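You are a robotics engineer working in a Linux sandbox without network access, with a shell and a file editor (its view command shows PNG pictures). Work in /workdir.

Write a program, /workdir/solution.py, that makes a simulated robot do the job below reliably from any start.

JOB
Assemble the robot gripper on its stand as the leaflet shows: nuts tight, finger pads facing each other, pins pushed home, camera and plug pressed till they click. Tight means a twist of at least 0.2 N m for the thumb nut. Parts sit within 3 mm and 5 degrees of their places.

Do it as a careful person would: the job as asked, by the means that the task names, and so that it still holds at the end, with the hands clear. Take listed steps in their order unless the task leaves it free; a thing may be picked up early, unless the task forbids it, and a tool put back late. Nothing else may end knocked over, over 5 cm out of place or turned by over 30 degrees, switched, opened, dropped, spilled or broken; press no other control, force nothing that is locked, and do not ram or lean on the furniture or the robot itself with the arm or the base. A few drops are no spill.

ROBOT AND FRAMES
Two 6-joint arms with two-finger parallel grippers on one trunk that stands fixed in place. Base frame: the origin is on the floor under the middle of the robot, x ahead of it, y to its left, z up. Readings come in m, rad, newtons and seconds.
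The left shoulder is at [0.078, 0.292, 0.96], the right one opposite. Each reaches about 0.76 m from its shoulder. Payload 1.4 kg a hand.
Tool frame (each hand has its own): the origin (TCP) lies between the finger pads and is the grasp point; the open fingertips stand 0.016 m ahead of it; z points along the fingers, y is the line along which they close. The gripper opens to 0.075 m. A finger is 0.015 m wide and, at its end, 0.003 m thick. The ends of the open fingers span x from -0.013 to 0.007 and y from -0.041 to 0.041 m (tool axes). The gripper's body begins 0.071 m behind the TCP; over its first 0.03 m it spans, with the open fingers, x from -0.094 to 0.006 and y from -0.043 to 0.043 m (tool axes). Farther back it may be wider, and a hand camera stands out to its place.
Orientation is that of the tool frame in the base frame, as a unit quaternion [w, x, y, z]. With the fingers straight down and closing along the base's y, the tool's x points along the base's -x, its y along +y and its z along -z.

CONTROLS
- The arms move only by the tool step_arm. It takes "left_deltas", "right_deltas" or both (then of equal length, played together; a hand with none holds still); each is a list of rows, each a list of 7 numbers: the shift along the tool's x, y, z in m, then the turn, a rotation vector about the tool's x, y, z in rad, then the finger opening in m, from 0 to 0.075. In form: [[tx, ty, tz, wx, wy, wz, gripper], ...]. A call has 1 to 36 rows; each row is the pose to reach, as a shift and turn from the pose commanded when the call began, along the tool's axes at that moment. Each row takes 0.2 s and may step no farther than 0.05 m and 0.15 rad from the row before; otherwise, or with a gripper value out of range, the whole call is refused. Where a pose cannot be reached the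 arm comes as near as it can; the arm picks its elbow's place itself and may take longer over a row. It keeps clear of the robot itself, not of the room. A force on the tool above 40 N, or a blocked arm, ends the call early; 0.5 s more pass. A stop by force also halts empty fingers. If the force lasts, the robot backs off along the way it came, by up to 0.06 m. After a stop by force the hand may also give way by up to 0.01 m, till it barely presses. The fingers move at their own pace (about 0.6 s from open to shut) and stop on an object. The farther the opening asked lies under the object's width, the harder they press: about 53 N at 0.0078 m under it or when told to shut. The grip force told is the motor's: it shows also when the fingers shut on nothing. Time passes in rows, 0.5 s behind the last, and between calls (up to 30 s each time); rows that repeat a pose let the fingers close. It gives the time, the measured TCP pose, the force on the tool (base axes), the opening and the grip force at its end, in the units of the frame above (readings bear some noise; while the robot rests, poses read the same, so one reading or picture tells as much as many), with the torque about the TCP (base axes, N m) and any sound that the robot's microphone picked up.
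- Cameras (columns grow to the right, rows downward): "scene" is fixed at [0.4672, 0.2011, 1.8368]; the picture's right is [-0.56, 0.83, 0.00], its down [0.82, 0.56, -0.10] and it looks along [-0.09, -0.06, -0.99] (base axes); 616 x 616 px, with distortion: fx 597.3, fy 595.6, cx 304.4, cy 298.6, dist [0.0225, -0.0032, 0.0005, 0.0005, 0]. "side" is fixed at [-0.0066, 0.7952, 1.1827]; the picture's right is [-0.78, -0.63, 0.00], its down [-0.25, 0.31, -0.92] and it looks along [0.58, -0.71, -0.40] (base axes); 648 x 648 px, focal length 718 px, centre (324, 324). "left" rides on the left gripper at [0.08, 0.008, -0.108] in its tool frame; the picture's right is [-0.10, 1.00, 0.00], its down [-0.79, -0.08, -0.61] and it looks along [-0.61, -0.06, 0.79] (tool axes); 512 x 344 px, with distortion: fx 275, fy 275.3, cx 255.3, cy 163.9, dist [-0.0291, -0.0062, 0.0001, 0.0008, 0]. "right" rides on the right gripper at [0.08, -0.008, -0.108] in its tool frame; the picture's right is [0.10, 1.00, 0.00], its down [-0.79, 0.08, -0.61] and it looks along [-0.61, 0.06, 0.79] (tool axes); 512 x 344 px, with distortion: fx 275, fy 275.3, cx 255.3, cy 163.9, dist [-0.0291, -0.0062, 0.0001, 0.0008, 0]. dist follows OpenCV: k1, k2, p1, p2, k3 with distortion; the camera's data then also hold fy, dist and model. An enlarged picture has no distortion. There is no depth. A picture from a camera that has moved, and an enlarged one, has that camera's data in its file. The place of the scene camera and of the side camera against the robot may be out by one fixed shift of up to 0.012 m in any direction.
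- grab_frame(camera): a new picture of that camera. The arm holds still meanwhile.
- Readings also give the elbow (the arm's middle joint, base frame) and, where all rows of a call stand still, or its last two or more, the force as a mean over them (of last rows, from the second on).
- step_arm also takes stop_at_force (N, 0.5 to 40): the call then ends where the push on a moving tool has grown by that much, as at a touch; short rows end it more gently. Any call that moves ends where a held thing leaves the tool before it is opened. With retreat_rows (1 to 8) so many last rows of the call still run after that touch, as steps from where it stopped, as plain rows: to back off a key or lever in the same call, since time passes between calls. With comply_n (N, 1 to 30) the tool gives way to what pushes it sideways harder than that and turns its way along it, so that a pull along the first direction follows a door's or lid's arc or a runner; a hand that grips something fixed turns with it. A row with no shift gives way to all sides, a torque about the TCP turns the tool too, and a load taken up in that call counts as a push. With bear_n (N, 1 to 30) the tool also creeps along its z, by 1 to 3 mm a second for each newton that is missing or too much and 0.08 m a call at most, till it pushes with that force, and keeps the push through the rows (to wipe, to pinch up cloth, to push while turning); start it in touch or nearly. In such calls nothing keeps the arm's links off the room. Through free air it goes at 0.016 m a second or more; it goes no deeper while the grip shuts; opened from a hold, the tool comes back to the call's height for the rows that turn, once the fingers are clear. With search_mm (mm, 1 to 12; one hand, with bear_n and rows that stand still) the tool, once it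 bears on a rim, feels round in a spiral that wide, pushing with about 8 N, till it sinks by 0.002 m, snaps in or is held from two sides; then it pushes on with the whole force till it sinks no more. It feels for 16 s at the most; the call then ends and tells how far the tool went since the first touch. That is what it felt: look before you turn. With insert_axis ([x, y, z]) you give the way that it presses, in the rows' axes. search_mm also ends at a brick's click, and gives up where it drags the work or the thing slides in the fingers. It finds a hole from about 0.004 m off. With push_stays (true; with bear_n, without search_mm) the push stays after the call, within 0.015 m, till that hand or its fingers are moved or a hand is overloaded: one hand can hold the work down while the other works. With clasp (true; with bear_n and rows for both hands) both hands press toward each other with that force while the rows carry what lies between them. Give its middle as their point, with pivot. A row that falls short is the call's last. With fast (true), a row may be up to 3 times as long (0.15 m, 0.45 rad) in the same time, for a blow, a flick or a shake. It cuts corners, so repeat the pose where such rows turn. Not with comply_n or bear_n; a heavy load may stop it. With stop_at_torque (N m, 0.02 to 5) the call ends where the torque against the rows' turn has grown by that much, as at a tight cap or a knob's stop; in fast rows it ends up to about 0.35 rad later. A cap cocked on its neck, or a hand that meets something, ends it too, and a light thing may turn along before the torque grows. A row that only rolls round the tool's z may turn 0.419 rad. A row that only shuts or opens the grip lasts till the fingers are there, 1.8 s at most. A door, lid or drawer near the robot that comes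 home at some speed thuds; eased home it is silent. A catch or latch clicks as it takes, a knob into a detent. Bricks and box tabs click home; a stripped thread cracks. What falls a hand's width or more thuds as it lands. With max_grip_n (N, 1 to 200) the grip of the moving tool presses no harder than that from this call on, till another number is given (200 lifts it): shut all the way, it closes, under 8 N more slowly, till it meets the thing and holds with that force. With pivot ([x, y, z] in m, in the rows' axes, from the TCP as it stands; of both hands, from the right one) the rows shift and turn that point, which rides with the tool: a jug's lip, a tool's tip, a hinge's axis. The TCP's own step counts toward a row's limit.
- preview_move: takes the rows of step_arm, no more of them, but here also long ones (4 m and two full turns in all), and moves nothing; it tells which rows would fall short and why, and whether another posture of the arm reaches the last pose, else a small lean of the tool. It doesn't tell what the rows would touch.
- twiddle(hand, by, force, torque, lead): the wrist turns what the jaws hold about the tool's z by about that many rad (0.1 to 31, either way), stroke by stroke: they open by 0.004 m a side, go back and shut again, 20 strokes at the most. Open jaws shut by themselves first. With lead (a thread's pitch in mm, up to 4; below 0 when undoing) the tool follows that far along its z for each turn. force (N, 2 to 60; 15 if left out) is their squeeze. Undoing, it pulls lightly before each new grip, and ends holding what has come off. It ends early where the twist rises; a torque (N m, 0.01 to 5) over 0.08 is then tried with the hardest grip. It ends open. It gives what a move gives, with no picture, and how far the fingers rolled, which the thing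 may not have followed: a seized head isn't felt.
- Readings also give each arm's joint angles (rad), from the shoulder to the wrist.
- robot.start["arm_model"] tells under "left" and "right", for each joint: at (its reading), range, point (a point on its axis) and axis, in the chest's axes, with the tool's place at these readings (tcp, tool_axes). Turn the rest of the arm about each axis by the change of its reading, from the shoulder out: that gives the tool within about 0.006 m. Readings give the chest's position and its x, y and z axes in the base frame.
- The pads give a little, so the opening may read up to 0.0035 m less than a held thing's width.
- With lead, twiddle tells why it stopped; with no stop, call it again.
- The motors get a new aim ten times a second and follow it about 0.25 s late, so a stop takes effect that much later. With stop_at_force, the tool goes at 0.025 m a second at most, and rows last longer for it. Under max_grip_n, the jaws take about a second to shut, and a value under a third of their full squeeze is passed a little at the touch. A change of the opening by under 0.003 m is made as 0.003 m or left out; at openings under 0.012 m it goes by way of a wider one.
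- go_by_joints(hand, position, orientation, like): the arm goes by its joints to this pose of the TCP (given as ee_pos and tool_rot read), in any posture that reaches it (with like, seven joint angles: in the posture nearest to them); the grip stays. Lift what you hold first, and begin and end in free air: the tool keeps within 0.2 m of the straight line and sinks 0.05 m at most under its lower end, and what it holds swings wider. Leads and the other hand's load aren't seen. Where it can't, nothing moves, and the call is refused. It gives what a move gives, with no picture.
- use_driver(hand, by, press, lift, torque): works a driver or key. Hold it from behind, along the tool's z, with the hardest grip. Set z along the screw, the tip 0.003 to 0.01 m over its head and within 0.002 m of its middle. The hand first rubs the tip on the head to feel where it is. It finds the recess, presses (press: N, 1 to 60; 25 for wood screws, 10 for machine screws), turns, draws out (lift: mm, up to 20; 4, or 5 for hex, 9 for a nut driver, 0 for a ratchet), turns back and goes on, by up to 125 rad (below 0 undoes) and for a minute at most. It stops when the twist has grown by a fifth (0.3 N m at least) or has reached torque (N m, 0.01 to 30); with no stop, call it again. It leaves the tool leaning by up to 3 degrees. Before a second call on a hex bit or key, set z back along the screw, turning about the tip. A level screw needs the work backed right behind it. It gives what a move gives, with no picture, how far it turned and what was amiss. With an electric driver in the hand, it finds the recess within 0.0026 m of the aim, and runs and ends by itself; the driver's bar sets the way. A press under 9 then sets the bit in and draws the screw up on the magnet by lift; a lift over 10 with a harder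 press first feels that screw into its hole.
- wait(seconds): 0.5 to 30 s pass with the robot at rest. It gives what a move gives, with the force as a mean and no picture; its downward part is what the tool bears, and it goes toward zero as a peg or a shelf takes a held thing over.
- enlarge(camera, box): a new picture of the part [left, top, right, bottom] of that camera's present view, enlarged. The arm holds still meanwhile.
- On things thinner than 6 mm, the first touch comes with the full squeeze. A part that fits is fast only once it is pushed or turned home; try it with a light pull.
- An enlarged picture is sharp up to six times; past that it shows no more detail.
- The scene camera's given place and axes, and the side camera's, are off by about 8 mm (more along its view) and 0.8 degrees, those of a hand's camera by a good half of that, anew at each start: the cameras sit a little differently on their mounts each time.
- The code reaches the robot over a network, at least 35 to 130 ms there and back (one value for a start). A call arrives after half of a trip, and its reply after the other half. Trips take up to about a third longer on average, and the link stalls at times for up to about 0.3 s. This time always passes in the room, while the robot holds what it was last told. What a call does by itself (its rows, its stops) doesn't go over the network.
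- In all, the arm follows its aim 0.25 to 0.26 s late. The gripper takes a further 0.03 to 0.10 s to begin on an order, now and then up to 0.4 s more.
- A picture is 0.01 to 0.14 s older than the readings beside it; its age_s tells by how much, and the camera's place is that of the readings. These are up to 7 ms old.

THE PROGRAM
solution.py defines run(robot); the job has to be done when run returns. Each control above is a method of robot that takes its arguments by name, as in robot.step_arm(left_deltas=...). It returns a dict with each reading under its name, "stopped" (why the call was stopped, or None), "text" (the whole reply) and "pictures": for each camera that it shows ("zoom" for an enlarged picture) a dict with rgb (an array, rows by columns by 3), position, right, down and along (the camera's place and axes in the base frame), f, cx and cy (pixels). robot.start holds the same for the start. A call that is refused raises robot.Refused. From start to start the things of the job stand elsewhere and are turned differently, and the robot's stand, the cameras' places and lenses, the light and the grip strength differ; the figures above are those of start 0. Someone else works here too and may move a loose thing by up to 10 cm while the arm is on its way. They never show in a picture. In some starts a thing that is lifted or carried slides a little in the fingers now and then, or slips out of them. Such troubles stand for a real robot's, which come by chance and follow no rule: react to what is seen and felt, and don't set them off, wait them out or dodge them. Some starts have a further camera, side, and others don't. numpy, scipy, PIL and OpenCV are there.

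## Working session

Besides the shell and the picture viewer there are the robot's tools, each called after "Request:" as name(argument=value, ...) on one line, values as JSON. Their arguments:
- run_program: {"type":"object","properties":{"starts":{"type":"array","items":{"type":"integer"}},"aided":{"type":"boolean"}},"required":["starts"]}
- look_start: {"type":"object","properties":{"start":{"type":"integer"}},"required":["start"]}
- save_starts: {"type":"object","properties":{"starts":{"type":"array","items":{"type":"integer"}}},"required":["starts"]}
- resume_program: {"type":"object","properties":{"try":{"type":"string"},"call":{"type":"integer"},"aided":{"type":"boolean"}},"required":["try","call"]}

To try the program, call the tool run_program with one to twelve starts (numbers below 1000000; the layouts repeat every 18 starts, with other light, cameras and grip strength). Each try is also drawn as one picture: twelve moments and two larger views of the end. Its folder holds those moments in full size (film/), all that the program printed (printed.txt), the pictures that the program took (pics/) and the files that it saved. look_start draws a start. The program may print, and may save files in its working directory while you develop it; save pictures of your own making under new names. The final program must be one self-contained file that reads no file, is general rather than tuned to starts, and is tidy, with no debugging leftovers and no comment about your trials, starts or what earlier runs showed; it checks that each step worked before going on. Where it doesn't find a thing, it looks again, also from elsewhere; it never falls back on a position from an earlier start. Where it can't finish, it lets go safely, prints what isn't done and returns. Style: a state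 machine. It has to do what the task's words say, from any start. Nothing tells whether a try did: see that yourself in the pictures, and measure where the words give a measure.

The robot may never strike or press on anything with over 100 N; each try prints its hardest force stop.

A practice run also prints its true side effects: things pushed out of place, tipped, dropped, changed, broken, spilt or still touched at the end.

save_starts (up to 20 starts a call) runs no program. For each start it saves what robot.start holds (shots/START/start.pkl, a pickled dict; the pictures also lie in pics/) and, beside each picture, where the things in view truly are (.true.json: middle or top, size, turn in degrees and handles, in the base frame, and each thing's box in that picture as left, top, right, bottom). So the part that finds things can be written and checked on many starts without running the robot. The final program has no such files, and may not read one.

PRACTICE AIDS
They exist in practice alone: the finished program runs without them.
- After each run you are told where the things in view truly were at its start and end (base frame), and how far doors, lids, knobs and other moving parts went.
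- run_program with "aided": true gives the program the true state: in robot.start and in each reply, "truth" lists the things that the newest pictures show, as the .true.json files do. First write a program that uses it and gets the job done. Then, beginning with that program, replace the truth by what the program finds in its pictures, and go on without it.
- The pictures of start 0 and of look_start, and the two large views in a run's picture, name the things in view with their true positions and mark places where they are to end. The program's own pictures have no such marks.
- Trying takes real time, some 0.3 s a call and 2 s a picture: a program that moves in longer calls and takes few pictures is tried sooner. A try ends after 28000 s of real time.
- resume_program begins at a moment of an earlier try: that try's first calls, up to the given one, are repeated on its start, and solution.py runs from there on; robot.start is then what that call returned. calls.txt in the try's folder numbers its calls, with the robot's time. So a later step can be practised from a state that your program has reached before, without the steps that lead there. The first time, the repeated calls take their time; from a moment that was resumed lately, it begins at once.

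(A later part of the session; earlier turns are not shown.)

```bash
cd /workdir; cat src/m_job.py
```

```text
# ---------------------------------------------------------------- moving and looking

SEEN, SURE = 0.33, 0.15


class Worker:
    """The robot's skills."""

    def __init__(self, robot):
        self.robot, self.world, self.hand = robot, World(robot), None

    def park(self, hand):
        corners = route(self.world, hand, folded(hand.q[0]))[0] if self.world.room else [hand.q, folded(hand.q[0])]
        hand.follow(hand.spaced(corners + [folded(-1.05)]))
        self.hand = None

    def travel(self, hand, q, opening=None):
        """Go to some joint readings by a clear way. Only one hand is over the bench at a time."""
        if self.hand is not hand:
            if self.hand:
                self.park(self.hand)
            self.hand = hand
            hand.follow(hand.spaced([hand.q, folded(q[0])]))
        corners, cost = route(self.world, hand, q, opening or 0)
        log('route', len(corners), f'{cost:.1f}')
        hand.follow(hand.spaced(corners), opening)

    def settle(self, hand, goal, near):
        """Move on till the readings tell that the tool is at a pose; the joints' friction makes it fall short."""
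        sag, misses = hand.sag, []
        while len(misses) < 4 and apart(hand.tool.T, goal) > near:
            hand.go(goal)
            misses.append(difference(goal, hand.tool.T)[:3])
        if len(misses) == 4 and np.linalg.norm(np.mean(misses[2:], 0)) > near + 2.5 * MM:
            hand.sag = sag
            raise Mishap("something holds the hand back")

    def look(self, hand, *things):
        return [self.world.watch(self.world.eyes[hand], thing) for thing in things]

    def servo(self, hand, goal, things, near):
        """Look and move in turns till the tool is at goal(), which follows what is learnt."""
        for _ in range(3):
            merits = self.look(hand, *things)
            log('servo', off(hand.tool.T, goal()))
            if apart(hand.tool.T, goal()) < near:
                break
            self.settle(hand, goal(), near)
        return merits

    def view(self, target, distance, azimuth=None, hand=None):
        """Bring the camera of the handier hand to where it has a point in view, and return that hand."""
        options = [(*view_posture(self.world, other, target, distance, azimuth), other)
                   for other in ([hand] if hand else self.world.hands)]
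        q, cost, hand = min(options, key=lambda option: option[1] + (option[2] is not self.hand))
        if cost > 20:
            return None
        self.travel(hand, q, OPEN)
        self.world.take_bearings(self.world.eyes[hand])
        return hand

    def look_round(self, hand):
        """Learn all that a hand's camera shows from where it is."""
        world, eye = self.world, self.world.eyes[hand]
        self.look(hand, *world.things)
        world.room.see(world.picture(eye), eye.frame.T)
        world.things = [thing for thing in world.things if thing.trust > -0.25 or thing.fitted]

    def search(self, eye, groups, **how):
        """Look for the things that are still missing, and keep a spare guess of each kind."""
        world = self.world
        for kinds in groups:
            missing = {kind: kind.count - sum(thing.kind is kind and thing.trust > -0.05 for thing in world.things)
                       for kind in kinds}
            if max(missing.values()) > 0:
                for merit, kind, T in world.candidates(eye, kinds, 4 + 3 * sum(map(abs, missing.values())), **how):
                    if missing[kind] > 0 or missing[kind] == 0 and kind.count > 1 and merit > 0.38:
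                        missing[kind] -= 1
                        world.add(eye, kind, T)

    def neighbours(self, thing, count=2):
        """Well-known things next to one; seeing them too tells more exactly where a camera is."""
        others = [other for other in self.world.things if other is not thing and (other.trust > SURE or other.fitted)]
        return sorted(others, key=lambda other: np.linalg.norm(other.middle - thing.middle) - other.kind.radius)[:count]

    def widest(self, thing, width, T, back):
        """The opening that keeps the jaws clearest of a part and of all else as they go in or out at a pose."""
        openings, costs = np.minimum(width + np.array([5, 7, 11, 16, 22, 30]) * MM, OPEN), []
        for opening in openings:
            X = np.vstack([apply(T @ pose(-EZ * s * back), GRIPPER.jaws(opening)) for s in (0, 0.3, 0.6)])
            hard, piles, top = self.world.clearance(X, 0.0, thing)
            own = thing.shape.distance(apply(inv(thing.T), X)).min()
            gaps = np.array([hard, piles + 5 * MM, 2 * top + 9 * MM, own, (opening - width) / 2])
            costs.append(np.exp(-gaps / (3 * MM)).sum())
        return openings[np.argmin(costs)]

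    def farthest(self, hand, T, back, more, opening):
        """How far the empty hand can be drawn back from a pose: by `back`, and by up to `more` where there is room."""
        backs = back + np.linspace(0, more, 5)
        poses = np.array([T @ pose(-EZ * s) for s in backs])
        q, room = hand.reach(poses)
        clear = np.min(self.world.clearance(*hand.balls(q, opening, at=poses)), 0)
        return backs[max(np.cumprod((room > 0.05) & (clear > min(0.01, clear[0] - MM))).sum() - 1, 0)]

    def grasp(self, hand, thing, grasp, width, skew=pose()):
        """From just behind a part: go in, shut the jaws, and tell whether they hold it as they should."""
        def goal(back=0.0):
            return thing.T @ skew @ grasp @ pose(-EZ * back)

        opening = hand.asked
        hand.go(goal(3 * MM), step=0.008)
        self.servo(hand, goal, [thing], 1.2 * MM)
        hand.grip(0, push=0)
        if not -3.5 * MM < hand.opening - width < 1.5 * MM:
            hand.grip(opening, push=0)
            return False
        local = inv(nudge(grasp, -difference(inv(thing.T @ skew) @ hand.tool.T, grasp) * [1, 0, 1, 0, 1, 0]))
        thing.reset(hand.tool, local, in_jaws(local, 1.2))
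        hand.held = thing
        return True

    def let_go(self, hand, back):
        """Open the jaws and draw them back."""
        thing, hand.held = hand.held, None
        hand.grip(self.widest(thing, hand.opening + MM, hand.tool.T, back), push=0)
        thing.attach(None)
        hand.go(hand.tool.T @ pose(-EZ * back), step=0.008)


# ---------------------------------------------------------------- the job

class Job(Worker):
    """The state machine. Each state is a method that does one thing, checks it and returns the next state."""

    def __init__(self, robot):
        super().__init__(robot)
        self.steps, self.step, self.plan = leaflet(), None, None
        self.banned, self.sought, self.lost_at, self.taken_from = [], set(), None, None
        self.engaged, self.pushed, self.mishaps = False, 0, 0

    def loose(self, kind):
        """The parts of a kind that still have to be fitted, the surest first."""
        things = [thing for thing in self.world.things if thing.kind is kind and not thing.fitted]
        return sorted(things, key=lambda thing: -thing.trust)[:sum(s.kind is kind and not s.done for s in self.steps)]

    def lacking(self, kind):
        sure = [thing for thing in self.loose(kind) if thing.trust > SURE]
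        return len(sure) < sum(step.kind is kind and not step.done for step in self.steps)

    def fitted(self):
        return [step.thing for step in self.steps[::-1] if step.done]

    def lose(self, thing):
        self.lost_at = thing.middle * [1, 1, 0] + EZ * BENCH
        self.world.things.remove(thing)
        self.sought.discard(thing.kind)
        return self.choose

    # ---- finding the parts

    def find_stand(self):
        world = self.world
        for hand in world.hands:
            self.park(hand)
        for eye in (world.scene, *world.eyes.values()):
            if eye.hand:
                eye.hand.follow(eye.hand.spaced([eye.hand.q, folded(0.5)]))
            found = world.candidates(eye, [STAND], 9)
            if eye.hand:
                self.park(eye.hand)
            if found:
                T = found[0][2]
                T = STAND.resting(EZ, heading(T[:3, 0]) + math.pi * (T[0, 1] < 0), apply(T, STAND.middle))
                world.stand = self.steps[0].thing = Thing(world.belief, STAND, T)
                world.stand.fitted = True
                world.things.append(world.stand)
                world.watch(world.scene, world.stand)
                world.room = Room(T, world.picture(world.scene), world.scene.frame.T)
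                return self.survey
        return self.finish

    def survey(self):
        """See the bench from above and from three sides with each hand; this also tells how the arms err."""
        world, T = self.world, self.world.stand.T
        self.search(world.scene, LOOKALIKES)
        for hand in world.hands:
            for along, back, turn in ((0.05, -0.06, -5), (-0.05, -0.04, -65), (0.22, -0.06, 45)):
                target = apply(T, [-hand.side * along, back, 0.02])
                if self.view(target, 0.38, heading(T[:3, 1]) + hand.side * turn * DEG, hand):
                    world.watch_jaws(hand)
                    self.look_round(hand)
                    self.search(world.eyes[hand], LOOKALIKES)
        return self.choose

    def viewpoints(self):
        """Take up one view after another of where a part may be; yields the eye and how to search with it."""
        world, room, near = self.world, self.world.room, self.lost_at
        if near is not None:
            yield world.scene, dict(near=near)
            for azimuth in (None, 0.8, -0.8):
                if hand := self.view(near, 0.3, azimuth):
                    yield world.eyes[hand], dict(near=near)
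        spots = [apply(room.T, [u, -0.03, 0]) for u in np.arange(room.low[0] + 0.1, room.high[0], 0.2)]
        spots.sort(key=lambda spot: np.linalg.norm(spot - (world.stand.middle if near is None else near)))
        for turn in (0, 0.9, -0.9):
            if self.hand:
                self.park(self.hand)
            yield world.scene, {}
            for spot in spots:
                if hand := self.view(spot, 0.3, heading(room.T[:3, 1]) + turn):
                    yield world.eyes[hand], {}

    def find(self):
        """Search for the first kind of part that is lacking, and take a close look at each doubtful find."""
        world = self.world
        kind = next(step.kind for step in self.steps if self.lacking(step.kind) and step.kind not in self.sought)
        group = [kinds for kinds in LOOKALIKES if kind in kinds]
        views, inspected = self.viewpoints(), []
        while self.lacking(kind):
            doubtful = [thing for thing in self.loose(kind) if inspected.count(thing) < 2 and -0.12 < thing.trust <= SURE]
            if doubtful:
                thing = doubtful[0]
                azimuth = 0.6 - 1.2 * inspected.count(thing)
                inspected.append(thing)
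                if hand := self.view(thing.middle, 0.16 + thing.kind.radius, azimuth):
                    self.look(hand, *self.neighbours(thing))
                    world.examine(world.eyes[hand], thing)
            elif (view := next(views, None)) is not None:
                eye, how = view
                if eye.hand:
                    self.look_round(eye.hand)
                self.search(eye, group, thorough=True, **how)
            else:
                self.sought.add(kind)
                break
        self.lost_at = None
        return self.choose

    def check_bench(self):
        """Follow the parts that have been moved, as far as the scene camera shows them."""
        world = self.world
        for thing in [thing for thing in world.things if not thing.fitted and thing.trust > SURE]:
            trust, merit = thing.trust, world.watch(world.scene, thing)
            thing.trust = trust
            if merit is not None and merit < 0.25:
                found = world.candidates(world.scene, [thing.kind], 4, thing.middle, but=thing)
                if found and found[0][0] > 0.45:
                    world.lay(thing, found[0][2])
                    world.watch(world.scene, thing)
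        for thing in world.things:
            if thing.trust > SURE and np.linalg.norm(thing.middle - thing.explained) > 0.005:
                thing.explained = thing.middle
                world.room.explain(thing.shape, thing.T)

    # ---- deciding

    def move_aside(self):
        """A plan to move a part that the growing assembly would hit or shut in, if there is one."""
        todo = [step for step in self.steps if not step.done]
        for k, step in enumerate(todo[1:], 1):
            ghosts = [Ghost(before.kind, before.goal()) for before in todo[:k]]
            for thing in self.loose(step.kind):
                X = apply(thing.T, thing.shape.cloud)
                gap = min(ghost.shape.distance(apply(inv(ghost.T), X)).min() for ghost in ghosts)
                if gap < 0.08 and thing.trust > SURE and np.linalg.norm(thing.middle - thing.settled) > 0.01:
                    later = Plan(self.world, thing, step, (), ghosts).total if gap > 0.01 else np.inf
                    if later > 8 and (plan := Plan(self.world, thing, step, self.banned, ghosts, True)).total < later - 1:
                        return plan
                    thing.settled = thing.middle
        return None

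    def make_way(self, things):
        """A plan to move a part that lies next to one of those that can't be taken, if there is one."""
        plans = [Plan(self.world, other, step, self.banned, aside=True) for step in self.steps if not step.done
                 for other in self.loose(step.kind) if other.trust > SURE and other not in things
                 and min(np.linalg.norm(other.middle - thing.middle) for thing in things) < 0.07 + other.kind.radius]
        return min((plan for plan in plans if plan.total < np.inf), key=lambda plan: plan.total, default=None)

    def choose(self):
        todo = [step for step in self.steps if not step.done]
        if not todo:
            return self.finish
        self.check_bench()
        if any(self.lacking(step.kind) and step.kind not in self.sought for step in todo):
            return self.find
        things = [thing for thing in self.loose(todo[0].kind) if thing.trust > 0]
        todo[0].tries += 1
        if todo[0].tries > 14:
            return self.finish
        if not things:
            todo[0].tries += 5
            self.sought.discard(todo[0].kind)
            return self.choose
        self.plan = self.move_aside() or min((Plan(self.world, thing, step, self.banned) for thing in things
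                                              for step in todo if step.kind is thing.kind), key=lambda plan: plan.total)
        if self.plan.total == np.inf:
            self.plan = self.make_way(things)
        if self.plan is None:
            if hand := self.view(things[0].middle, 0.25, todo[0].tries % 3 - 1.0):
                self.look_round(hand)
                self.world.examine(self.world.eyes[hand], things[0])
< truncated lines 304-376 >
...ng], 1.5 * MM)
        hand.go(over(0), step=0.002, push=hand.pushing(-2 * EZ, thing.middle))
        log('down', off(plan.end, thing.T))
        T = shifted((thing.middle - apply(plan.end, thing.kind.middle)) * [1, 1, 0], plan.end)
        self.let_go(hand, plan.back)
        self.world.lay(thing, T)
        merit = self.world.examine(self.world.eyes[hand], thing)
        return self.lose(thing) if merit is not None and merit < SEEN else self.choose

    # ---- fitting a part

    def tool_for(self, out, aside=pose()):
        """The tool's pose that holds the part so far out of its seat."""
        return self.plan.step.goal(out) @ aside @ inv(self.plan.thing.local)

    def push(self, force):
        return self.plan.hand.pushing(-force * self.plan.step.goal()[:3, 2], self.plan.thing.T[:3, 3])

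    def offset(self):
        return difference(self.plan.step.goal(), self.plan.thing.T)

    def clicked(self):
        return 0 < self.plan.step.clicks <= sum(hand.clicks for hand in self.world.hands)

    def bring(self):
        """Bring the part over its seat."""
        plan, step, hand, thing = self.plan, self.plan.step, self.plan.hand, self.plan.thing
        twin = min(thing.kind.twins(), key=lambda twin: apart(plan.end @ twin, step.goal()))
        thing.shift_by(twin)
        plan.grasp, plan.end, self.taken_from = inv(twin) @ plan.grasp, step.goal(), self.taken_from @ twin
        self.travel(hand, hand.readings_for(self.tool_for(step.depth + 0.015)))
        before = thing.local
        merit = self.world.examine(self.world.eyes[hand], thing)
        if merit is not None and merit < 0.25:
            return self.put_back
        if apart(before, thing.local) > 4 * MM:
            return self.carry
        self.look(hand, *self.fitted())
        return self.enter

    def peck(self, spot):
        """Try the part on its seat, so far off the middle, and harder if it may be going in. Returns where it touched."""
        step, hand = self.plan.step, self.plan.hand
        aside, clear = pose([*spot, 0]), step.depth + 3 * MM
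        hand.go(self.tool_for(clear, pose(self.offset()[:3] * [1, 1, 0])), self.tool_for(clear, aside), step=0.004)
        if np.linalg.norm(self.offset()[:2] - spot) > 0.8 * MM:
            hand.go(self.tool_for(clear, aside))
        hand.go(self.tool_for(step.depth - 2 * MM, aside), step=0.002, push=0)
        touch, self.pushed = self.offset()[:2], 3
        hand.go(self.tool_for(step.depth - 2 * MM, aside), push=self.push(self.pushed))
        log('at peck', spot / MM, touch / MM, off(step.goal(), self.plan.thing.T))
        if 2.2 * MM < step.depth - self.offset()[2] < 6 * MM and np.linalg.norm(self.offset()[:2] - spot) < 5 * MM:
            self.bear(step.depth - 6 * MM, max(4, 0.4 * step.push), pose([*touch, 0]))
            log('at more', off(step.goal(), self.plan.thing.T))
        return touch

    def enter(self):
        """Start the part into its seat by pecks; each miss tells where the seat is not."""
        step, hand, thing = self.plan.step, self.plan.hand, self.plan.thing
        spots = np.moveaxis(np.mgrid[-24:25, -24:25], 0, -1) * 0.25 * MM
        for doubt in (1.3 * MM, 1.8 * MM, 2.5 * MM):
            hand.go(self.tool_for(step.depth + 4 * MM), step=0.008)
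            self.world.examine(self.world.eyes[hand], thing)
            self.look(hand, *self.fitted())
            self.servo(hand, lambda: self.tool_for(step.depth + 3 * MM), [thing, step.host.thing], 1.5 * MM)
            chance = (1 + (spots ** 2).sum(-1) / (2 * doubt) ** 2) ** -3
            for _ in range(int(6 * doubt / MM)):
                spot = spots.reshape(-1, 2)[ndimage.gaussian_filter(chance, 4, mode="constant").argmax()]
                touch = self.peck(spot)
                if np.linalg.norm(self.offset()[:2] - spot) > (4 + 0.4 * self.pushed) * MM:
                    return self.withdraw
                if (self.pushed > 3 or self.offset()[2] <= step.depth - step.lead) and self.ease():
                    return self.screw if step.kind is NUT else self.press
                chance *= 1 - 0.85 * np.exp(-(((spots - touch) ** 2).sum(-1) / (1.3 * MM) ** 2) ** 2)
            hand.go(self.tool_for(step.depth + 4 * MM, pose([*touch, 0])), step=0.004)
        return self.withdraw

    def withdraw(self):
        """Give up on this hold of the part; once it lies on the bench again it can be measured anew."""
        step, hand = self.plan.step, self.plan.hand
        hand.go(self.tool_for(step.depth + 0.015, pose(self.offset()[:3] * [1, 1, 0])), step=0.005)
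        return self.put_back

    def bear(self, out, force, aside=pose()):
        """Change the push on the part, in rows too short to pass for a blocked arm, and no more than the wrist bears."""
        hand, begin = self.plan.hand, self.pushed
        force = min(force, WRIST / hand.lever(hand.q, self.plan.step.goal()))
        forces = np.linspace(begin, force, int(abs(force - begin) / (1.2 if force > begin else 4)) + 3)[1:]
        postures = np.array([hand.readings_for(self.tool_for(out, aside))] * len(forces))
        self.pushed = 0 if hand.follow(postures, push=[self.push(each) for each in forces])["stopped"] else force

    def ease(self):
        """Take the push off again and tell whether the part is in its seat. If so, it shows where the seat is."""
        step, thing = self.plan.step, self.plan.thing
        self.bear(float(np.clip(self.offset()[2], 0, step.depth - step.lead - MM)), 0.7)
        log('at ease', off(step.goal(), thing.T))
        self.engaged = self.offset()[2] <= step.depth - step.lead
        if self.engaged:
            M = pose(self.offset()[:3] * [-1, -1, 0] @ step.seat[:3, :3].T) @ thing.seen_from(step.host.thing)[0]
            self.world.belief.learn(thing, step.host.thing, M, np.diag([1, 1, 0, 0, 0, 0]) / MM ** 2, np.zeros(6))
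        return self.engaged

    def press(self):
        """Push the part home, harder and with a little rocking if it sticks."""
        step, hand, thing = self.plan.step, self.plan.hand, self.plan.thing
        self.pushed = 1
        hand.go(self.tool_for(0), step=0.004, push=self.push(self.pushed))
        log('at', off(step.goal(), thing.T))
        for share in (1, 1.15, 1.3):
            if share > 1:
                rocking = [turned(rot(EZ * k * math.pi / 3) @ EX * 1.5 * DEG, EZ * step.depth / 2) for k in range(12)]
                self.bear(0, 5)
                hand.go(*[self.tool_for(0, aside) for aside in rocking], push=self.push(self.pushed))
            for force in np.linspace(self.pushed, share * step.push, 2 + step.push // 6)[1:]:
                self.bear(0, force)
                log('at', round(self.pushed), off(step.goal(), thing.T))
                weak = self.pushed < force
                if weak or self.clicked() or np.linalg.norm(hand.force) > 32:
                    break
            if not self.ease():
                return self.withdraw
            if self.clicked() or (weak if step.clicks else self.offset()[2] < 2 * MM):
                break
        return self.release

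    def stroke_end(self, way, opening):
        """How far the open jaws can turn round the nut in one direction, and stay clear of the body."""
        hand, turns = self.plan.hand, way * np.linspace(0, 0.85, 18)
        poses = np.array([self.tool_for(0, turned(EZ * turn)) for turn in turns])
        q, room = hand.reach(poses)
        clear = self.world.clearance(*hand.balls(q, opening, at=poses), self.plan.thing)[0]
        return turns[max(np.cumprod((room > min(0.2, room[0] - 0.03)) & (clear > min(4 * MM, clear[0] - MM))).sum() - 1, 5)]

    def arc(self, end):
        """Postures that take the hand round the nut's axis to an angle."""
        step, begin = self.plan.step, self.offset()[5]
        turns = np.linspace(begin, end, int(abs(end - begin) / 0.135) + 2)[1:]
        return np.array([self.plan.hand.readings_for(self.tool_for(step.out, turned(EZ * turn))) for turn in turns])

    def twist(self):
        """Twist the nut on a little at a time, and tell whether it stands up to well over the torque asked for."""
        hand, begin = self.plan.hand, self.offset()[5]
        for turn in np.arange(1, 6) * 3 * DEG:
            reply = hand.follow(self.arc(begin - turn)[[-1, -1]], push=0)
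            log('at twist', reply[hand.name + "_wrist_torque"], round((begin - self.offset()[5]) / DEG, 1))
            if reply[hand.name + "_wrist_torque"][2] > 1.3 * TIGHT:
                return True
        return False

    def stroke(self, end):
        """Shut the jaws on the nut and turn it to an angle. Tells whether it came tight on the way."""
        hand = self.plan.hand
        for limit in np.array([1, 1.5, 2]) * TIGHT:
            if self.offset()[5] < end + 5 * DEG:
                break
            if not hand.follow(np.vstack([[hand.q] * 2, self.arc(end)]), 0, push=0, stop_at_torque=limit)["stopped"]:
                break
            if self.twist():
                return True
        return False

    def screw(self):
        """Turn the nut down stroke by stroke till it is tight."""
        step, hand, opening = self.plan.step, self.plan.hand, self.plan.width + 9 * MM
        low, high = self.stroke_end(-1, opening), self.stroke_end(1, opening)
        log('at range', round(low / DEG), round(high / DEG))
        step.out = float(np.clip(step.out, 0, THREAD))
        hand.follow(self.arc(low), push=self.push(2))
        for _ in range(int((step.out / PITCH + 2.5) * 2 * math.pi / (high - low))):
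            hand.follow(np.vstack([[hand.q] * 2, self.arc(high)]), opening)
            self.settle(hand, self.tool_for(step.out, turned(EZ * high)), 5 * MM)
            log('at back', off(step.goal(step.out), self.plan.thing.T))
            begin = self.offset()[5]
            step.tight = self.stroke(low)
            step.out = max(step.out - PITCH * (begin - self.offset()[5]) / (2 * math.pi), 0)
            log('at stroke', round((begin - self.offset()[5]) / DEG), step.tight, off(step.goal(step.out), self.plan.thing.T))
            if step.tight:
                break
        hand.follow(np.array([hand.q] * 2), opening, push=0)
        hand.follow(self.arc(0))
        return self.release

    def release(self):
        step, hand, thing = self.plan.step, self.plan.hand, self.plan.thing
        step.out = float(np.clip(self.offset()[2], 0, step.depth)) if step.kind is not NUT else step.out
        self.let_go(hand, self.plan.back)
        self.engaged = False
        return self.check

    def gauge(self, step, thing):
        """How far a part stands out of its seat, seen from here or from elsewhere; None if it doesn't show there."""
        thing.reset(step.host.thing, step.seat @ pose(EZ * step.out), spread([0.35, 0.35, 2.5], 0.6))
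        hand, shows = self.hand, False
        for turn in (None, -0.6, 0.6):
            if turn is not None:
                hand = self.view(thing.middle, 0.17 + thing.kind.radius, heading(self.world.stand.T[:3, 1]) + turn)
            if hand:
                self.look(hand, *[other for other in self.fitted() if other is not thing])
                shows |= (self.look(hand, thing)[0] or 0) > 0.35
                log('seat', off(step.goal(), thing.T), np.sqrt(thing.doubt(step.host.thing)[2, 2]) / MM)
                if shows and thing.doubt(step.host.thing)[2, 2] < (0.7 * MM) ** 2:
                    break
        return difference(step.goal(), thing.T)[2] if shows else None

    def check(self):
        step, thing = self.plan.step, self.plan.thing
        out = self.gauge(step, thing)
        if out is None:
            return self.lose(thing)
        home = out < step.slack and (self.clicked() if step.clicks else step.tight or not step.turns)
        step.out, step.tries = out, step.tries + (2 if out > step.slack else 3)
        if not home and step.tries < 14:
            return self.regrip
        step.thing, thing.fitted, self.banned = thing, True, []
        self.world.hands[0].clicks, self.world.hands[1].clicks = step.clicks, 0
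        return self.choose

    def regrip(self):
        """Take hold again of a part that is not quite home, in the way that suits its seat best."""
        step, thing = self.plan.step, self.plan.thing
        if (plan := Plan(self.world, thing, step, self.banned)).total < np.inf:
            plan.grasp, plan.end, self.plan = inv(step.goal()) @ plan.end @ plan.grasp, step.goal(), plan
        plan, hand, tool = self.plan, self.plan.hand, thing.T @ self.plan.grasp
        log('PLAN regrip', hand.name, f'{plan.total:.1f}', tool[:3, 2])
        self.travel(hand, hand.readings_for(tool @ pose(-EZ * plan.back)), self.widest(thing, plan.width, tool, plan.back))
        self.world.take_bearings(self.world.eyes[hand])
        self.look(hand, *self.fitted())
        self.servo(hand, lambda: thing.T @ plan.grasp @ pose(-EZ * plan.back), [thing], 2.5 * MM)
        if not self.grasp(hand, thing, plan.grasp, plan.width):
            self.banned.append((hand, tool))
            hand.go(tool @ pose(-EZ * plan.back), step=0.008)
            return self.check
        self.engaged = True
        return self.screw if thing.kind is NUT else self.press

    # ---- mishaps and the end

    def recover(self):
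        """After a mishap: with the part still in hand, carry on with it; else get clear and look again."""
        hand = self.hand
        if hand is None:
            return self.choose if self.world.room else self.find_stand
        if hand.held and self.engaged:
            return self.release
        thing, hand.held = hand.held, None
        if thing:
            hand.grip(0, push=0)
        if thing and hand.opening > 3 * MM:
            hand.held = thing
            thing.loosen(in_jaws(thing.local, 2))
            hand.go(shifted(EZ * 0.015, hand.tool.T), step=0.008)
            return self.carry
        back = self.farthest(hand, hand.tool.T, 0.0, 0.05, hand.opening)
        if thing:
            thing.attach(None)
            self.lose(thing)
        elif self.plan:
            self.banned.append((hand, hand.tool.T))
        self.engaged = False
        hand.go(hand.tool.T @ pose(-EZ * back), step=0.01)
        return self.choose

    def finish(self):
        hand = self.hand
        if hand and hand.held:
            return self.release if self.engaged else self.put_back
        if hand:
            self.park(hand)
        return None

    def work(self, state):
        """Go from state to state till the job is done or given up."""
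        while state and self.mishaps < 40:
            try:
                state = STATE(self, state)
            except (Mishap, self.robot.Refused) as mishap:
                log('MISHAP', mishap)
                self.mishaps += 1
                state = self.recover if self.mishaps < 30 else self.finish
        for step in self.steps:
            if not step.done:
                print(f"Not done: the {step.kind.name} is not fitted.")
```

```bash
cd /workdir; sed -n 300,380p src/m_job.py; cat src/h_hand.py
```

```text
        if self.plan is None:
            if hand := self.view(things[0].middle, 0.25, todo[0].tries % 3 - 1.0):
                self.look_round(hand)
                self.world.examine(self.world.eyes[hand], things[0])
            return self.choose
        log('PLAN', self.plan.thing.kind.name, self.plan.hand.name, f'{self.plan.total:.1f}', self.plan.final, 'take', (self.plan.thing.T @ self.plan.skew @ self.plan.grasp)[:3, 2], 'leave', (self.plan.end @ self.plan.grasp)[:3, 2], self.plan.end[:3, 3])
        return self.take

    # ---- handling a part

    def take(self):
        world, plan, hand, thing = self.world, self.plan, self.plan.hand, self.plan.thing
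        eye, expected = world.eyes[hand], thing.T

        def behind(back):
            return thing.T @ plan.skew @ plan.grasp @ pose(-EZ * back)

        opening = self.widest(thing, plan.width, behind(0), plan.back)
        self.travel(hand, hand.readings_for(behind(self.farthest(hand, behind(0), plan.back, 0.05, opening))), opening)
        world.take_bearings(eye)
        world.watch_jaws(hand)
        self.look(hand, *self.neighbours(thing))
        merit = world.examine(eye, thing)
        if merit is not None and merit < SEEN:
            return self.lose(thing)
        if apart(expected, thing.T) > 0.01:
            return self.choose
        hand.go(behind(plan.back - 5 * MM))
        merit = self.servo(hand, lambda: behind(plan.back - 5 * MM), [thing], 2.5 * MM)[0]
        if merit is not None and merit < 0.2:
            return self.back_off
        self.taken_from = thing.T @ plan.skew
        if not self.grasp(hand, thing, plan.grasp, plan.width, plan.skew):
            return self.back_off
        hand.go(shifted(EZ * 0.035, hand.tool.T), step=0.008)
        return self.carry

    def back_off(self):
        """Leave a part alone that could not be gripped, and avoid that grasp from now on."""
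        plan, hand, thing = self.plan, self.plan.hand, self.plan.thing
        self.banned.append((hand, thing.T @ plan.skew @ plan.grasp))
        back = self.farthest(hand, hand.tool.T, 0.02, 0.05, hand.asked)
        hand.go(hand.tool.T @ pose(-EZ * back), step=0.01)
        thing.loosen(at_rest(thing.kind, thing.T, 2, 3))
        merit = self.world.examine(self.world.eyes[hand], thing)
        return self.lose(thing) if merit is not None and merit < SEEN else self.choose

    def carry(self):
        """See how the part sits in the jaws, and plan anew if that is not as planned."""
        plan, hand, thing = self.plan, self.plan.hand, self.plan.thing
        self.world.examine(self.world.eyes[hand], thing)
        if apart(inv(thing.local), plan.grasp) > 5 * MM:
            plan = Plan(self.world, thing, plan.step, self.banned, plan.ghosts, plan.aside)
            if plan.total == np.inf:
                return self.put_back
            self.plan = plan
        return self.bring if plan.final else self.set_down

    def put_back(self):
        """Set the part down on a free place, or else where it was taken, and avoid this grasp from now on."""
        plan = self.plan
        self.banned.append((plan.hand, self.taken_from @ plan.grasp))
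        self.plan = Plan(self.world, plan.thing, plan.step, self.banned, aside=True)
        if self.plan.total == np.inf:
            self.plan, plan.end = plan, self.taken_from
        return self.set_down

    def set_down(self):
        plan, hand, thing = self.plan, self.plan.hand, self.plan.thing

        def over(height):
            return shifted(EZ * height, plan.end) @ inv(thing.local)

        self.travel(hand, hand.readings_for(over(0.03)))
        self.world.examine(self.world.eyes[hand], thing)
        self.look(hand, *self.neighbours(thing))
        self.servo(hand, lambda: over(4 * MM), [thing], 1.5 * MM)
        hand.go(over(0), step=0.002, push=hand.pushing(-2 * EZ, thing.middle))
        log('down', off(plan.end, thing.T))
        T = shifted((thing.middle - apply(plan.end, thing.kind.middle)) * [1, 1, 0], plan.end)
        self.let_go(hand, plan.back)


# ---------------------------------------------------------------- the hands

OPEN = 0.075
TIP = 14.4
JAW_LEVELS = np.array([(TIP, -4.0, 2.8), (-0.8, -16.6, 5.3), (-13.9, -25, 7.5), (-30.6, -35.6, 14.5),
                       (-45, -90, 20.5), (-70, -94, 25)])
PLAY = spread(0.45, 0.09)
FRICTION = np.array([2.2, 7, 3, 3, 3.5, 2.8]) * 1e-3
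STIFFNESS = np.array([80, 80, 80, 10, 10, 10.0])
WRIST = 2.4


def jaw_corners(z):
    """The corners (mm) of a shut jaw's section at the tool's z."""
    far, thick = (np.interp(-z, -JAW_LEVELS[:, 0], JAW_LEVELS[:, k]) for k in (1, 2))
    return np.array([(far, 0, z), (6.6, 0, z), (6.6, thick, z), (far, thick, z)])


def round_about(corners, step):
    """Points every `step` or so along a closed outline."""
    return np.vstack([np.linspace(a, b, int(np.linalg.norm(b - a) / step) + 1, endpoint=False)
                      for a, b in zip(corners, np.roll(corners, -1, 0))])


def block(x, y, z):
    return np.array([(a, b, c) for a in x for b in y for c in z], float)


class Gripper:
    """The gripper in its tool frame: as balls to keep clear with, as solids that hide things, and as an outline."""

    def __init__(self):
        levels = [(TIP, 3.5), (10, 4), (6, 4), (1, 5), (-4, 5), (-9, 5), (-14, 5), (-20, 6), (-26, 6), (-32, 7),
                  (-38, 8), (-45, 9), (-54, 11), (-63, 11)]
        self.jaw = np.vstack([round_about(jaw_corners(z), step) for z, step in levels]) * MM
        plate = np.vstack([round_about(block((-90, 3), (-44, 44), [z])[[0, 1, 3, 2]], 13) for z in (-74, -94)])
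        floor = block(np.linspace(-77, -10, 6), np.linspace(-31, 31, 6), [-74])
        more = [(-44, 0, z, 32) for z in (-115, -140, -166)] + [(x, 0, -116, 12) for x in (5, 25, 45, 65)]
        more += [(90, 0, -120, 24), (-1, 56, -80, 12), (-1, -56, -80, 12)]
        self.body = np.vstack([np.c_[plate, np.full(len(plate), 5)], np.c_[floor, np.full(len(floor), 5)], more]) * MM

    def jaws(self, opening):
        jaw = self.jaw + EY * opening / 2
        return np.vstack([jaw, jaw * [1, -1, 1]])

    def balls(self, opening):
        return np.vstack([np.pad(self.jaws(opening), ((0, 0), (0, 1))), self.body])

    @staticmethod
    @functools.lru_cache(64)
    def solids(opening):
        pieces = [block((-94, 8), (-65, 65), (-64, -100)), block((-76, -12), (-32, 32), (-100, -200)),
                  block((0, 105), (-20, 20), (-125, -140))]
        for levels in ((TIP, -0.8, -13.9), (-13.9, -30.6), (-30.6, -45, -70)):
            corners = np.vstack([jaw_corners(z) for z in levels]) + EY * opening / 2 / MM
            pieces += [corners, corners * [1, -1, 1]]
        return [(N, far + MM, middle, radius + 2 * MM) for N, far, middle, radius in (hull(p * MM) for p in pieces)]

    @staticmethod
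    @functools.lru_cache(8)
    def outline(opening):
        shape = Shape()
        for side in (np.array([1, 1, 1]), np.array([1, -1, 1])):
            inner = (np.array([(-35.6, 0, -30.6), (-16.6, 0, -0.8), (-4.2, 0, 13.2), (6.2, 0, 13.2)])
                     + EY * opening / 2 / MM) * side
            outer = (np.array([(6.5, 2.8, 13.6), (6.8, 7.5, -13.9), (7.1, 22.4, -50)]) + EY * opening / 2 / MM) * side
            for a, b in zip(inner, inner[1:]):
                shape.line(a, b, EX - EZ, -EY * side + EZ - EX)
            for a, b in zip(outer, outer[1:]):
                shape.line(a, b, EX - EZ, EY * side)
        return shape


GRIPPER = Gripper()


class Mishap(Exception):
    """A move did not go as it should."""


class Hand:
    """One arm. It is told where its tool should truly be, and makes up for the errors that the belief knows of."""

    def __init__(self, robot, name, belief):
        model = robot.start["arm_model"][name]
        self.robot, self.name = robot, name
        self.side = 1 if name == "left" else -1
        self.kinematics = Kinematics(model, np.array(robot.start["chest position"]))
        A = adjoint(pose(self.kinematics.foot))
        self.base = Frame(belief, None, pose(), A @ spread([15, 15, 10], 1.2) @ A.T)
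        self.joints = Joints(belief, self.base, self.kinematics)
        self.play = Frame(belief, self.joints, pose(), PLAY)
        self.tool = Frame(belief, self.play, pose(), spread([0.7, 0.7, 2], 0.2))
        self.told = pose(robot.start[name + "_ee_pos"], np.array(model["tool_axes"]).T)
        self.mount = inv(self.told) @ Picture(robot.start["pictures"][name]).told
        self.camera = Frame(belief, self.tool, self.mount, spread([2.6, 2.8, 5.4], 0.35))
        self.joints.read(self.kinematics.solve(self.told)[0])
        self.reply, self.asked, self.held, self.moves, self.clicks = robot.start, OPEN, None, 0, 0
        self.aim, self.sag, self.lag = self.q, np.zeros(6), np.zeros(6)

    @property
    def q(self):
        return self.joints.q

    @property
    def opening(self):
        return self.reply[self.name + "_opening"]

    @property
    def force(self):
        return np.array(self.reply.get(self.name + "_mean force", self.reply[self.name + "_wrist_force"]))

    def read(self, told):
        """Take a new reading of the tool's pose."""
        way = np.linalg.norm(difference(self.told, told) * [1, 1, 1, 0.2, 0.2, 0.2])
        self.play.fade(math.exp(-way / 0.08), PLAY)
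        self.told = told
        self.joints.read(self.kinematics.solve(told)[0])

    def take(self, reply):
        w, *xyz = reply[self.name + "_tool_rot"]
        self.reply = reply
        self.moves += 1
        heard = " ".join(line for line in reply["text"].splitlines() if line.startswith("heard"))
        self.clicks += heard.count("snap") + heard.count("click") - heard.count("pop")
        self.read(pose(reply[self.name + "_ee_pos"], Rotation.from_quat([*xyz, w]).as_matrix()))
        return reply

    def reach(self, T):
        """For many tool poses: roughly the joint readings there, and the room left within the arm's limits."""
        return self.kinematics.solve(inv(self.base.T) @ T, self.joints.errors[:6])

    def readings_for(self, T):
        """The joint readings at which the tool truly is at T."""
        true = q = self.kinematics.solve(inv(self.base.T) @ T @ inv(self.play.local @ self.tool.local))[0]
        for _ in range(3):
            q = true - self.joints.terms(q, self.joints.lag_at(q)) @ self.joints.errors
        return q

    def balls(self, q, opening, load=None, at=None):
        """For many joint readings: the middles and the radii of balls that cover the forearm, the hand and a load."""
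        _, elbow, pitch, wrist, T = self.kinematics.frames(q + self.joints.errors[:6])
        T = T if at is None else inv(self.base.T) @ at
        local = GRIPPER.balls(opening)
        if load is not None:
            local = np.vstack([local, np.c_[load, np.zeros(len(load))]])
        motor = np.cross(wrist - pitch, np.cross(EZ, (pitch - self.kinematics.foot) * [1, 1, 0]))
        motor /= np.linalg.norm(motor, axis=-1, keepdims=True)
        arm = [elbow + (pitch - elbow) * s for s in np.linspace(0, 1, 6)] + [wrist + motor * s for s in (-0.065, 0.04)]
        middles = np.concatenate([local[:, :3] @ T[:, :3, :3].transpose(0, 2, 1) + T[:, None, :3, 3], np.stack(arm, 1)], 1)
        return apply(self.base.T, middles), np.concatenate([local[:, 3], [0.05] * 6, [0.038] * 2])

    def solids(self):
        """What the arm hides, in the room's frame."""
        middles, radii = self.balls(self.q[None], self.opening)
        cube = block(*[(-1, 1)] * 3)
        pieces = [np.vstack([middles[0, k] + 0.85 * radii[k] * cube for k in ends]) for ends in ((-8, -3), (-3, -2, -1))]
        return [hull(piece) for piece in pieces] + moved(GRIPPER.solids(self.opening), self.tool.T)

    def send(self, aims, openings, **options):
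        """Give the motors a row of aims (joint angles), with more between them where a step is too long."""
        rows, last = [], self.aim
        for aim, opening in zip(aims, np.broadcast_to(openings, len(aims))):
            d = difference(*self.kinematics.frames(np.array([last, aim]))[-1])
            count = int(max(np.linalg.norm(d[:3]) / 0.046, np.linalg.norm(d[3:]) / 0.14)) + 1
            rows += [(q, float(np.clip(opening, 0, OPEN))) for q in np.linspace(last, aim, count + 1)[1:]]
            last = aim
        for k in range(0, len(rows), 36):
            part, openings = zip(*rows[k:k + 36])
            deltas = inv(self.kinematics.frames(self.aim)[-1]) @ self.kinematics.frames(np.array(part))[-1]
            deltas = [[*map(float, D[:3, 3]), *map(float, rotvec(D)), o] for D, o in zip(deltas, openings)]
            reply = self.robot.step_arm(**{self.name + "_deltas": deltas}, **options)
            short = "out of reach" in reply["text"]
            for aim in [] if reply["stopped"] or short else part[:-1]:
                self.joints.pass_by(aim - self.sag - self.lag)
            self.aim, self.asked = part[-1], openings[-1]
            if self.take(reply)["stopped"]:
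                self.aim = self.q
                break
            if short:
                self.aim = self.q + self.sag
                raise Mishap("the arm could not follow")
        if self.held and self.asked == 0 and self.opening < 3 * MM:
            raise Mishap(f"the {self.held.kind.name} has left the hand")
        return self.reply

    def pushing(self, force, point):
        """The wrench in the tool's frame for a force at a point of the room."""
        force, point = force @ self.tool.T[:3, :3], apply(inv(self.tool.T), point)
        return np.concatenate([force, np.cross(point, force)])

    def lever(self, q, T):
        """The lever that a push along the z of a pose has on the wrist, which bears no more than WRIST (N m)."""
        pitch = apply(inv(T) @ self.base.T, self.kinematics.frames(q + self.joints.errors[:6])[2])
        return np.linalg.norm(pitch[..., :2], axis=-1)

    def give(self, wrench):
        """How far the aim must lie beyond the joints for the tool to exert a force and torque (tool frame)."""
        return self.kinematics.jacobian(self.q).T @ wrench / STIFFNESS

    def follow(self, postures, openings=None, push=None, **options):
        """Go through joint readings that lie a row apart, aiming off by the sag and the friction.

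        In touch with something, `push` is the wrench to exert, or one for each row. Else the sag is learnt anew.
        """
        aims, begin, last = [], self.q, self.q
        self.lag = (self.aim - self.q - self.sag).clip(-FRICTION, FRICTION)
        for q, wrench in zip(postures, np.broadcast_to(0 if push is None else push, (len(postures), 6))):
            self.lag, last = (self.lag + 4 * (q - last)).clip(-FRICTION, FRICTION), q
            aims.append(np.clip(q + self.sag + self.lag + (self.give(wrench) if wrench.any() else 0), *self.kinematics.range.T))
        reply = self.send(aims, self.asked if openings is None else openings, **options)
        if reply["stopped"] and not options and not np.any(push):
            raise Mishap(reply["stopped"])
        if push is None and not reply["stopped"]:
            share = 0.4 + 0.6 * ramp(np.abs(postures[-1] - begin).max(), 0.03, 0.2)
            self.sag = (self.sag + share * (postures[-1] - self.q)).clip(-0.06, 0.06)
        return reply

    def spaced(self, corners, step=0.04):
        """Postures a row apart along straight lines in the joints' space."""
        out = []
        for a, b in zip(corners, corners[1:]):
            T = self.kinematics.frames(np.linspace(a, b, 9))[-1]
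            size = np.array([difference(A, B) for A, B in zip(T, T[1:])]).reshape(8, 2, 3)
            count = int(8 * (np.linalg.norm(size, axis=2) / [step, 3.3 * step]).max()) + 1
            out.append(np.linspace(a, b, count + 1)[1:])
        return np.vstack(out)

    def line(self, *goals, step=0.02):
        """Postures that take the tool along straight lines through some poses."""
        poses = []
        for A, B in zip((self.tool.T,) + goals, goals):
            d = difference(A, B)
            count = int(max(np.linalg.norm(d[:3]) / step, np.linalg.norm(d[3:]) / 0.12)) + 1
            poses += [between(A, B, (k + 1) / count) for k in range(count)]
        return np.array([self.readings_for(T) for T in poses])

    def go(self, *goals, step=0.02, opening=None, **options):
        return self.follow(self.line(*goals, step=step), opening, **options)

    def grip(self, opening, **options):
        return self.follow(np.array([self.q] * 3), opening, **options)


def folded(swing):
    """Joint angles with the hand drawn in, high over the bench; the swing counts toward the other arm."""
    return np.array([swing, -0.48, 2.0, 1.46, math.pi / 2, 0.7])
```

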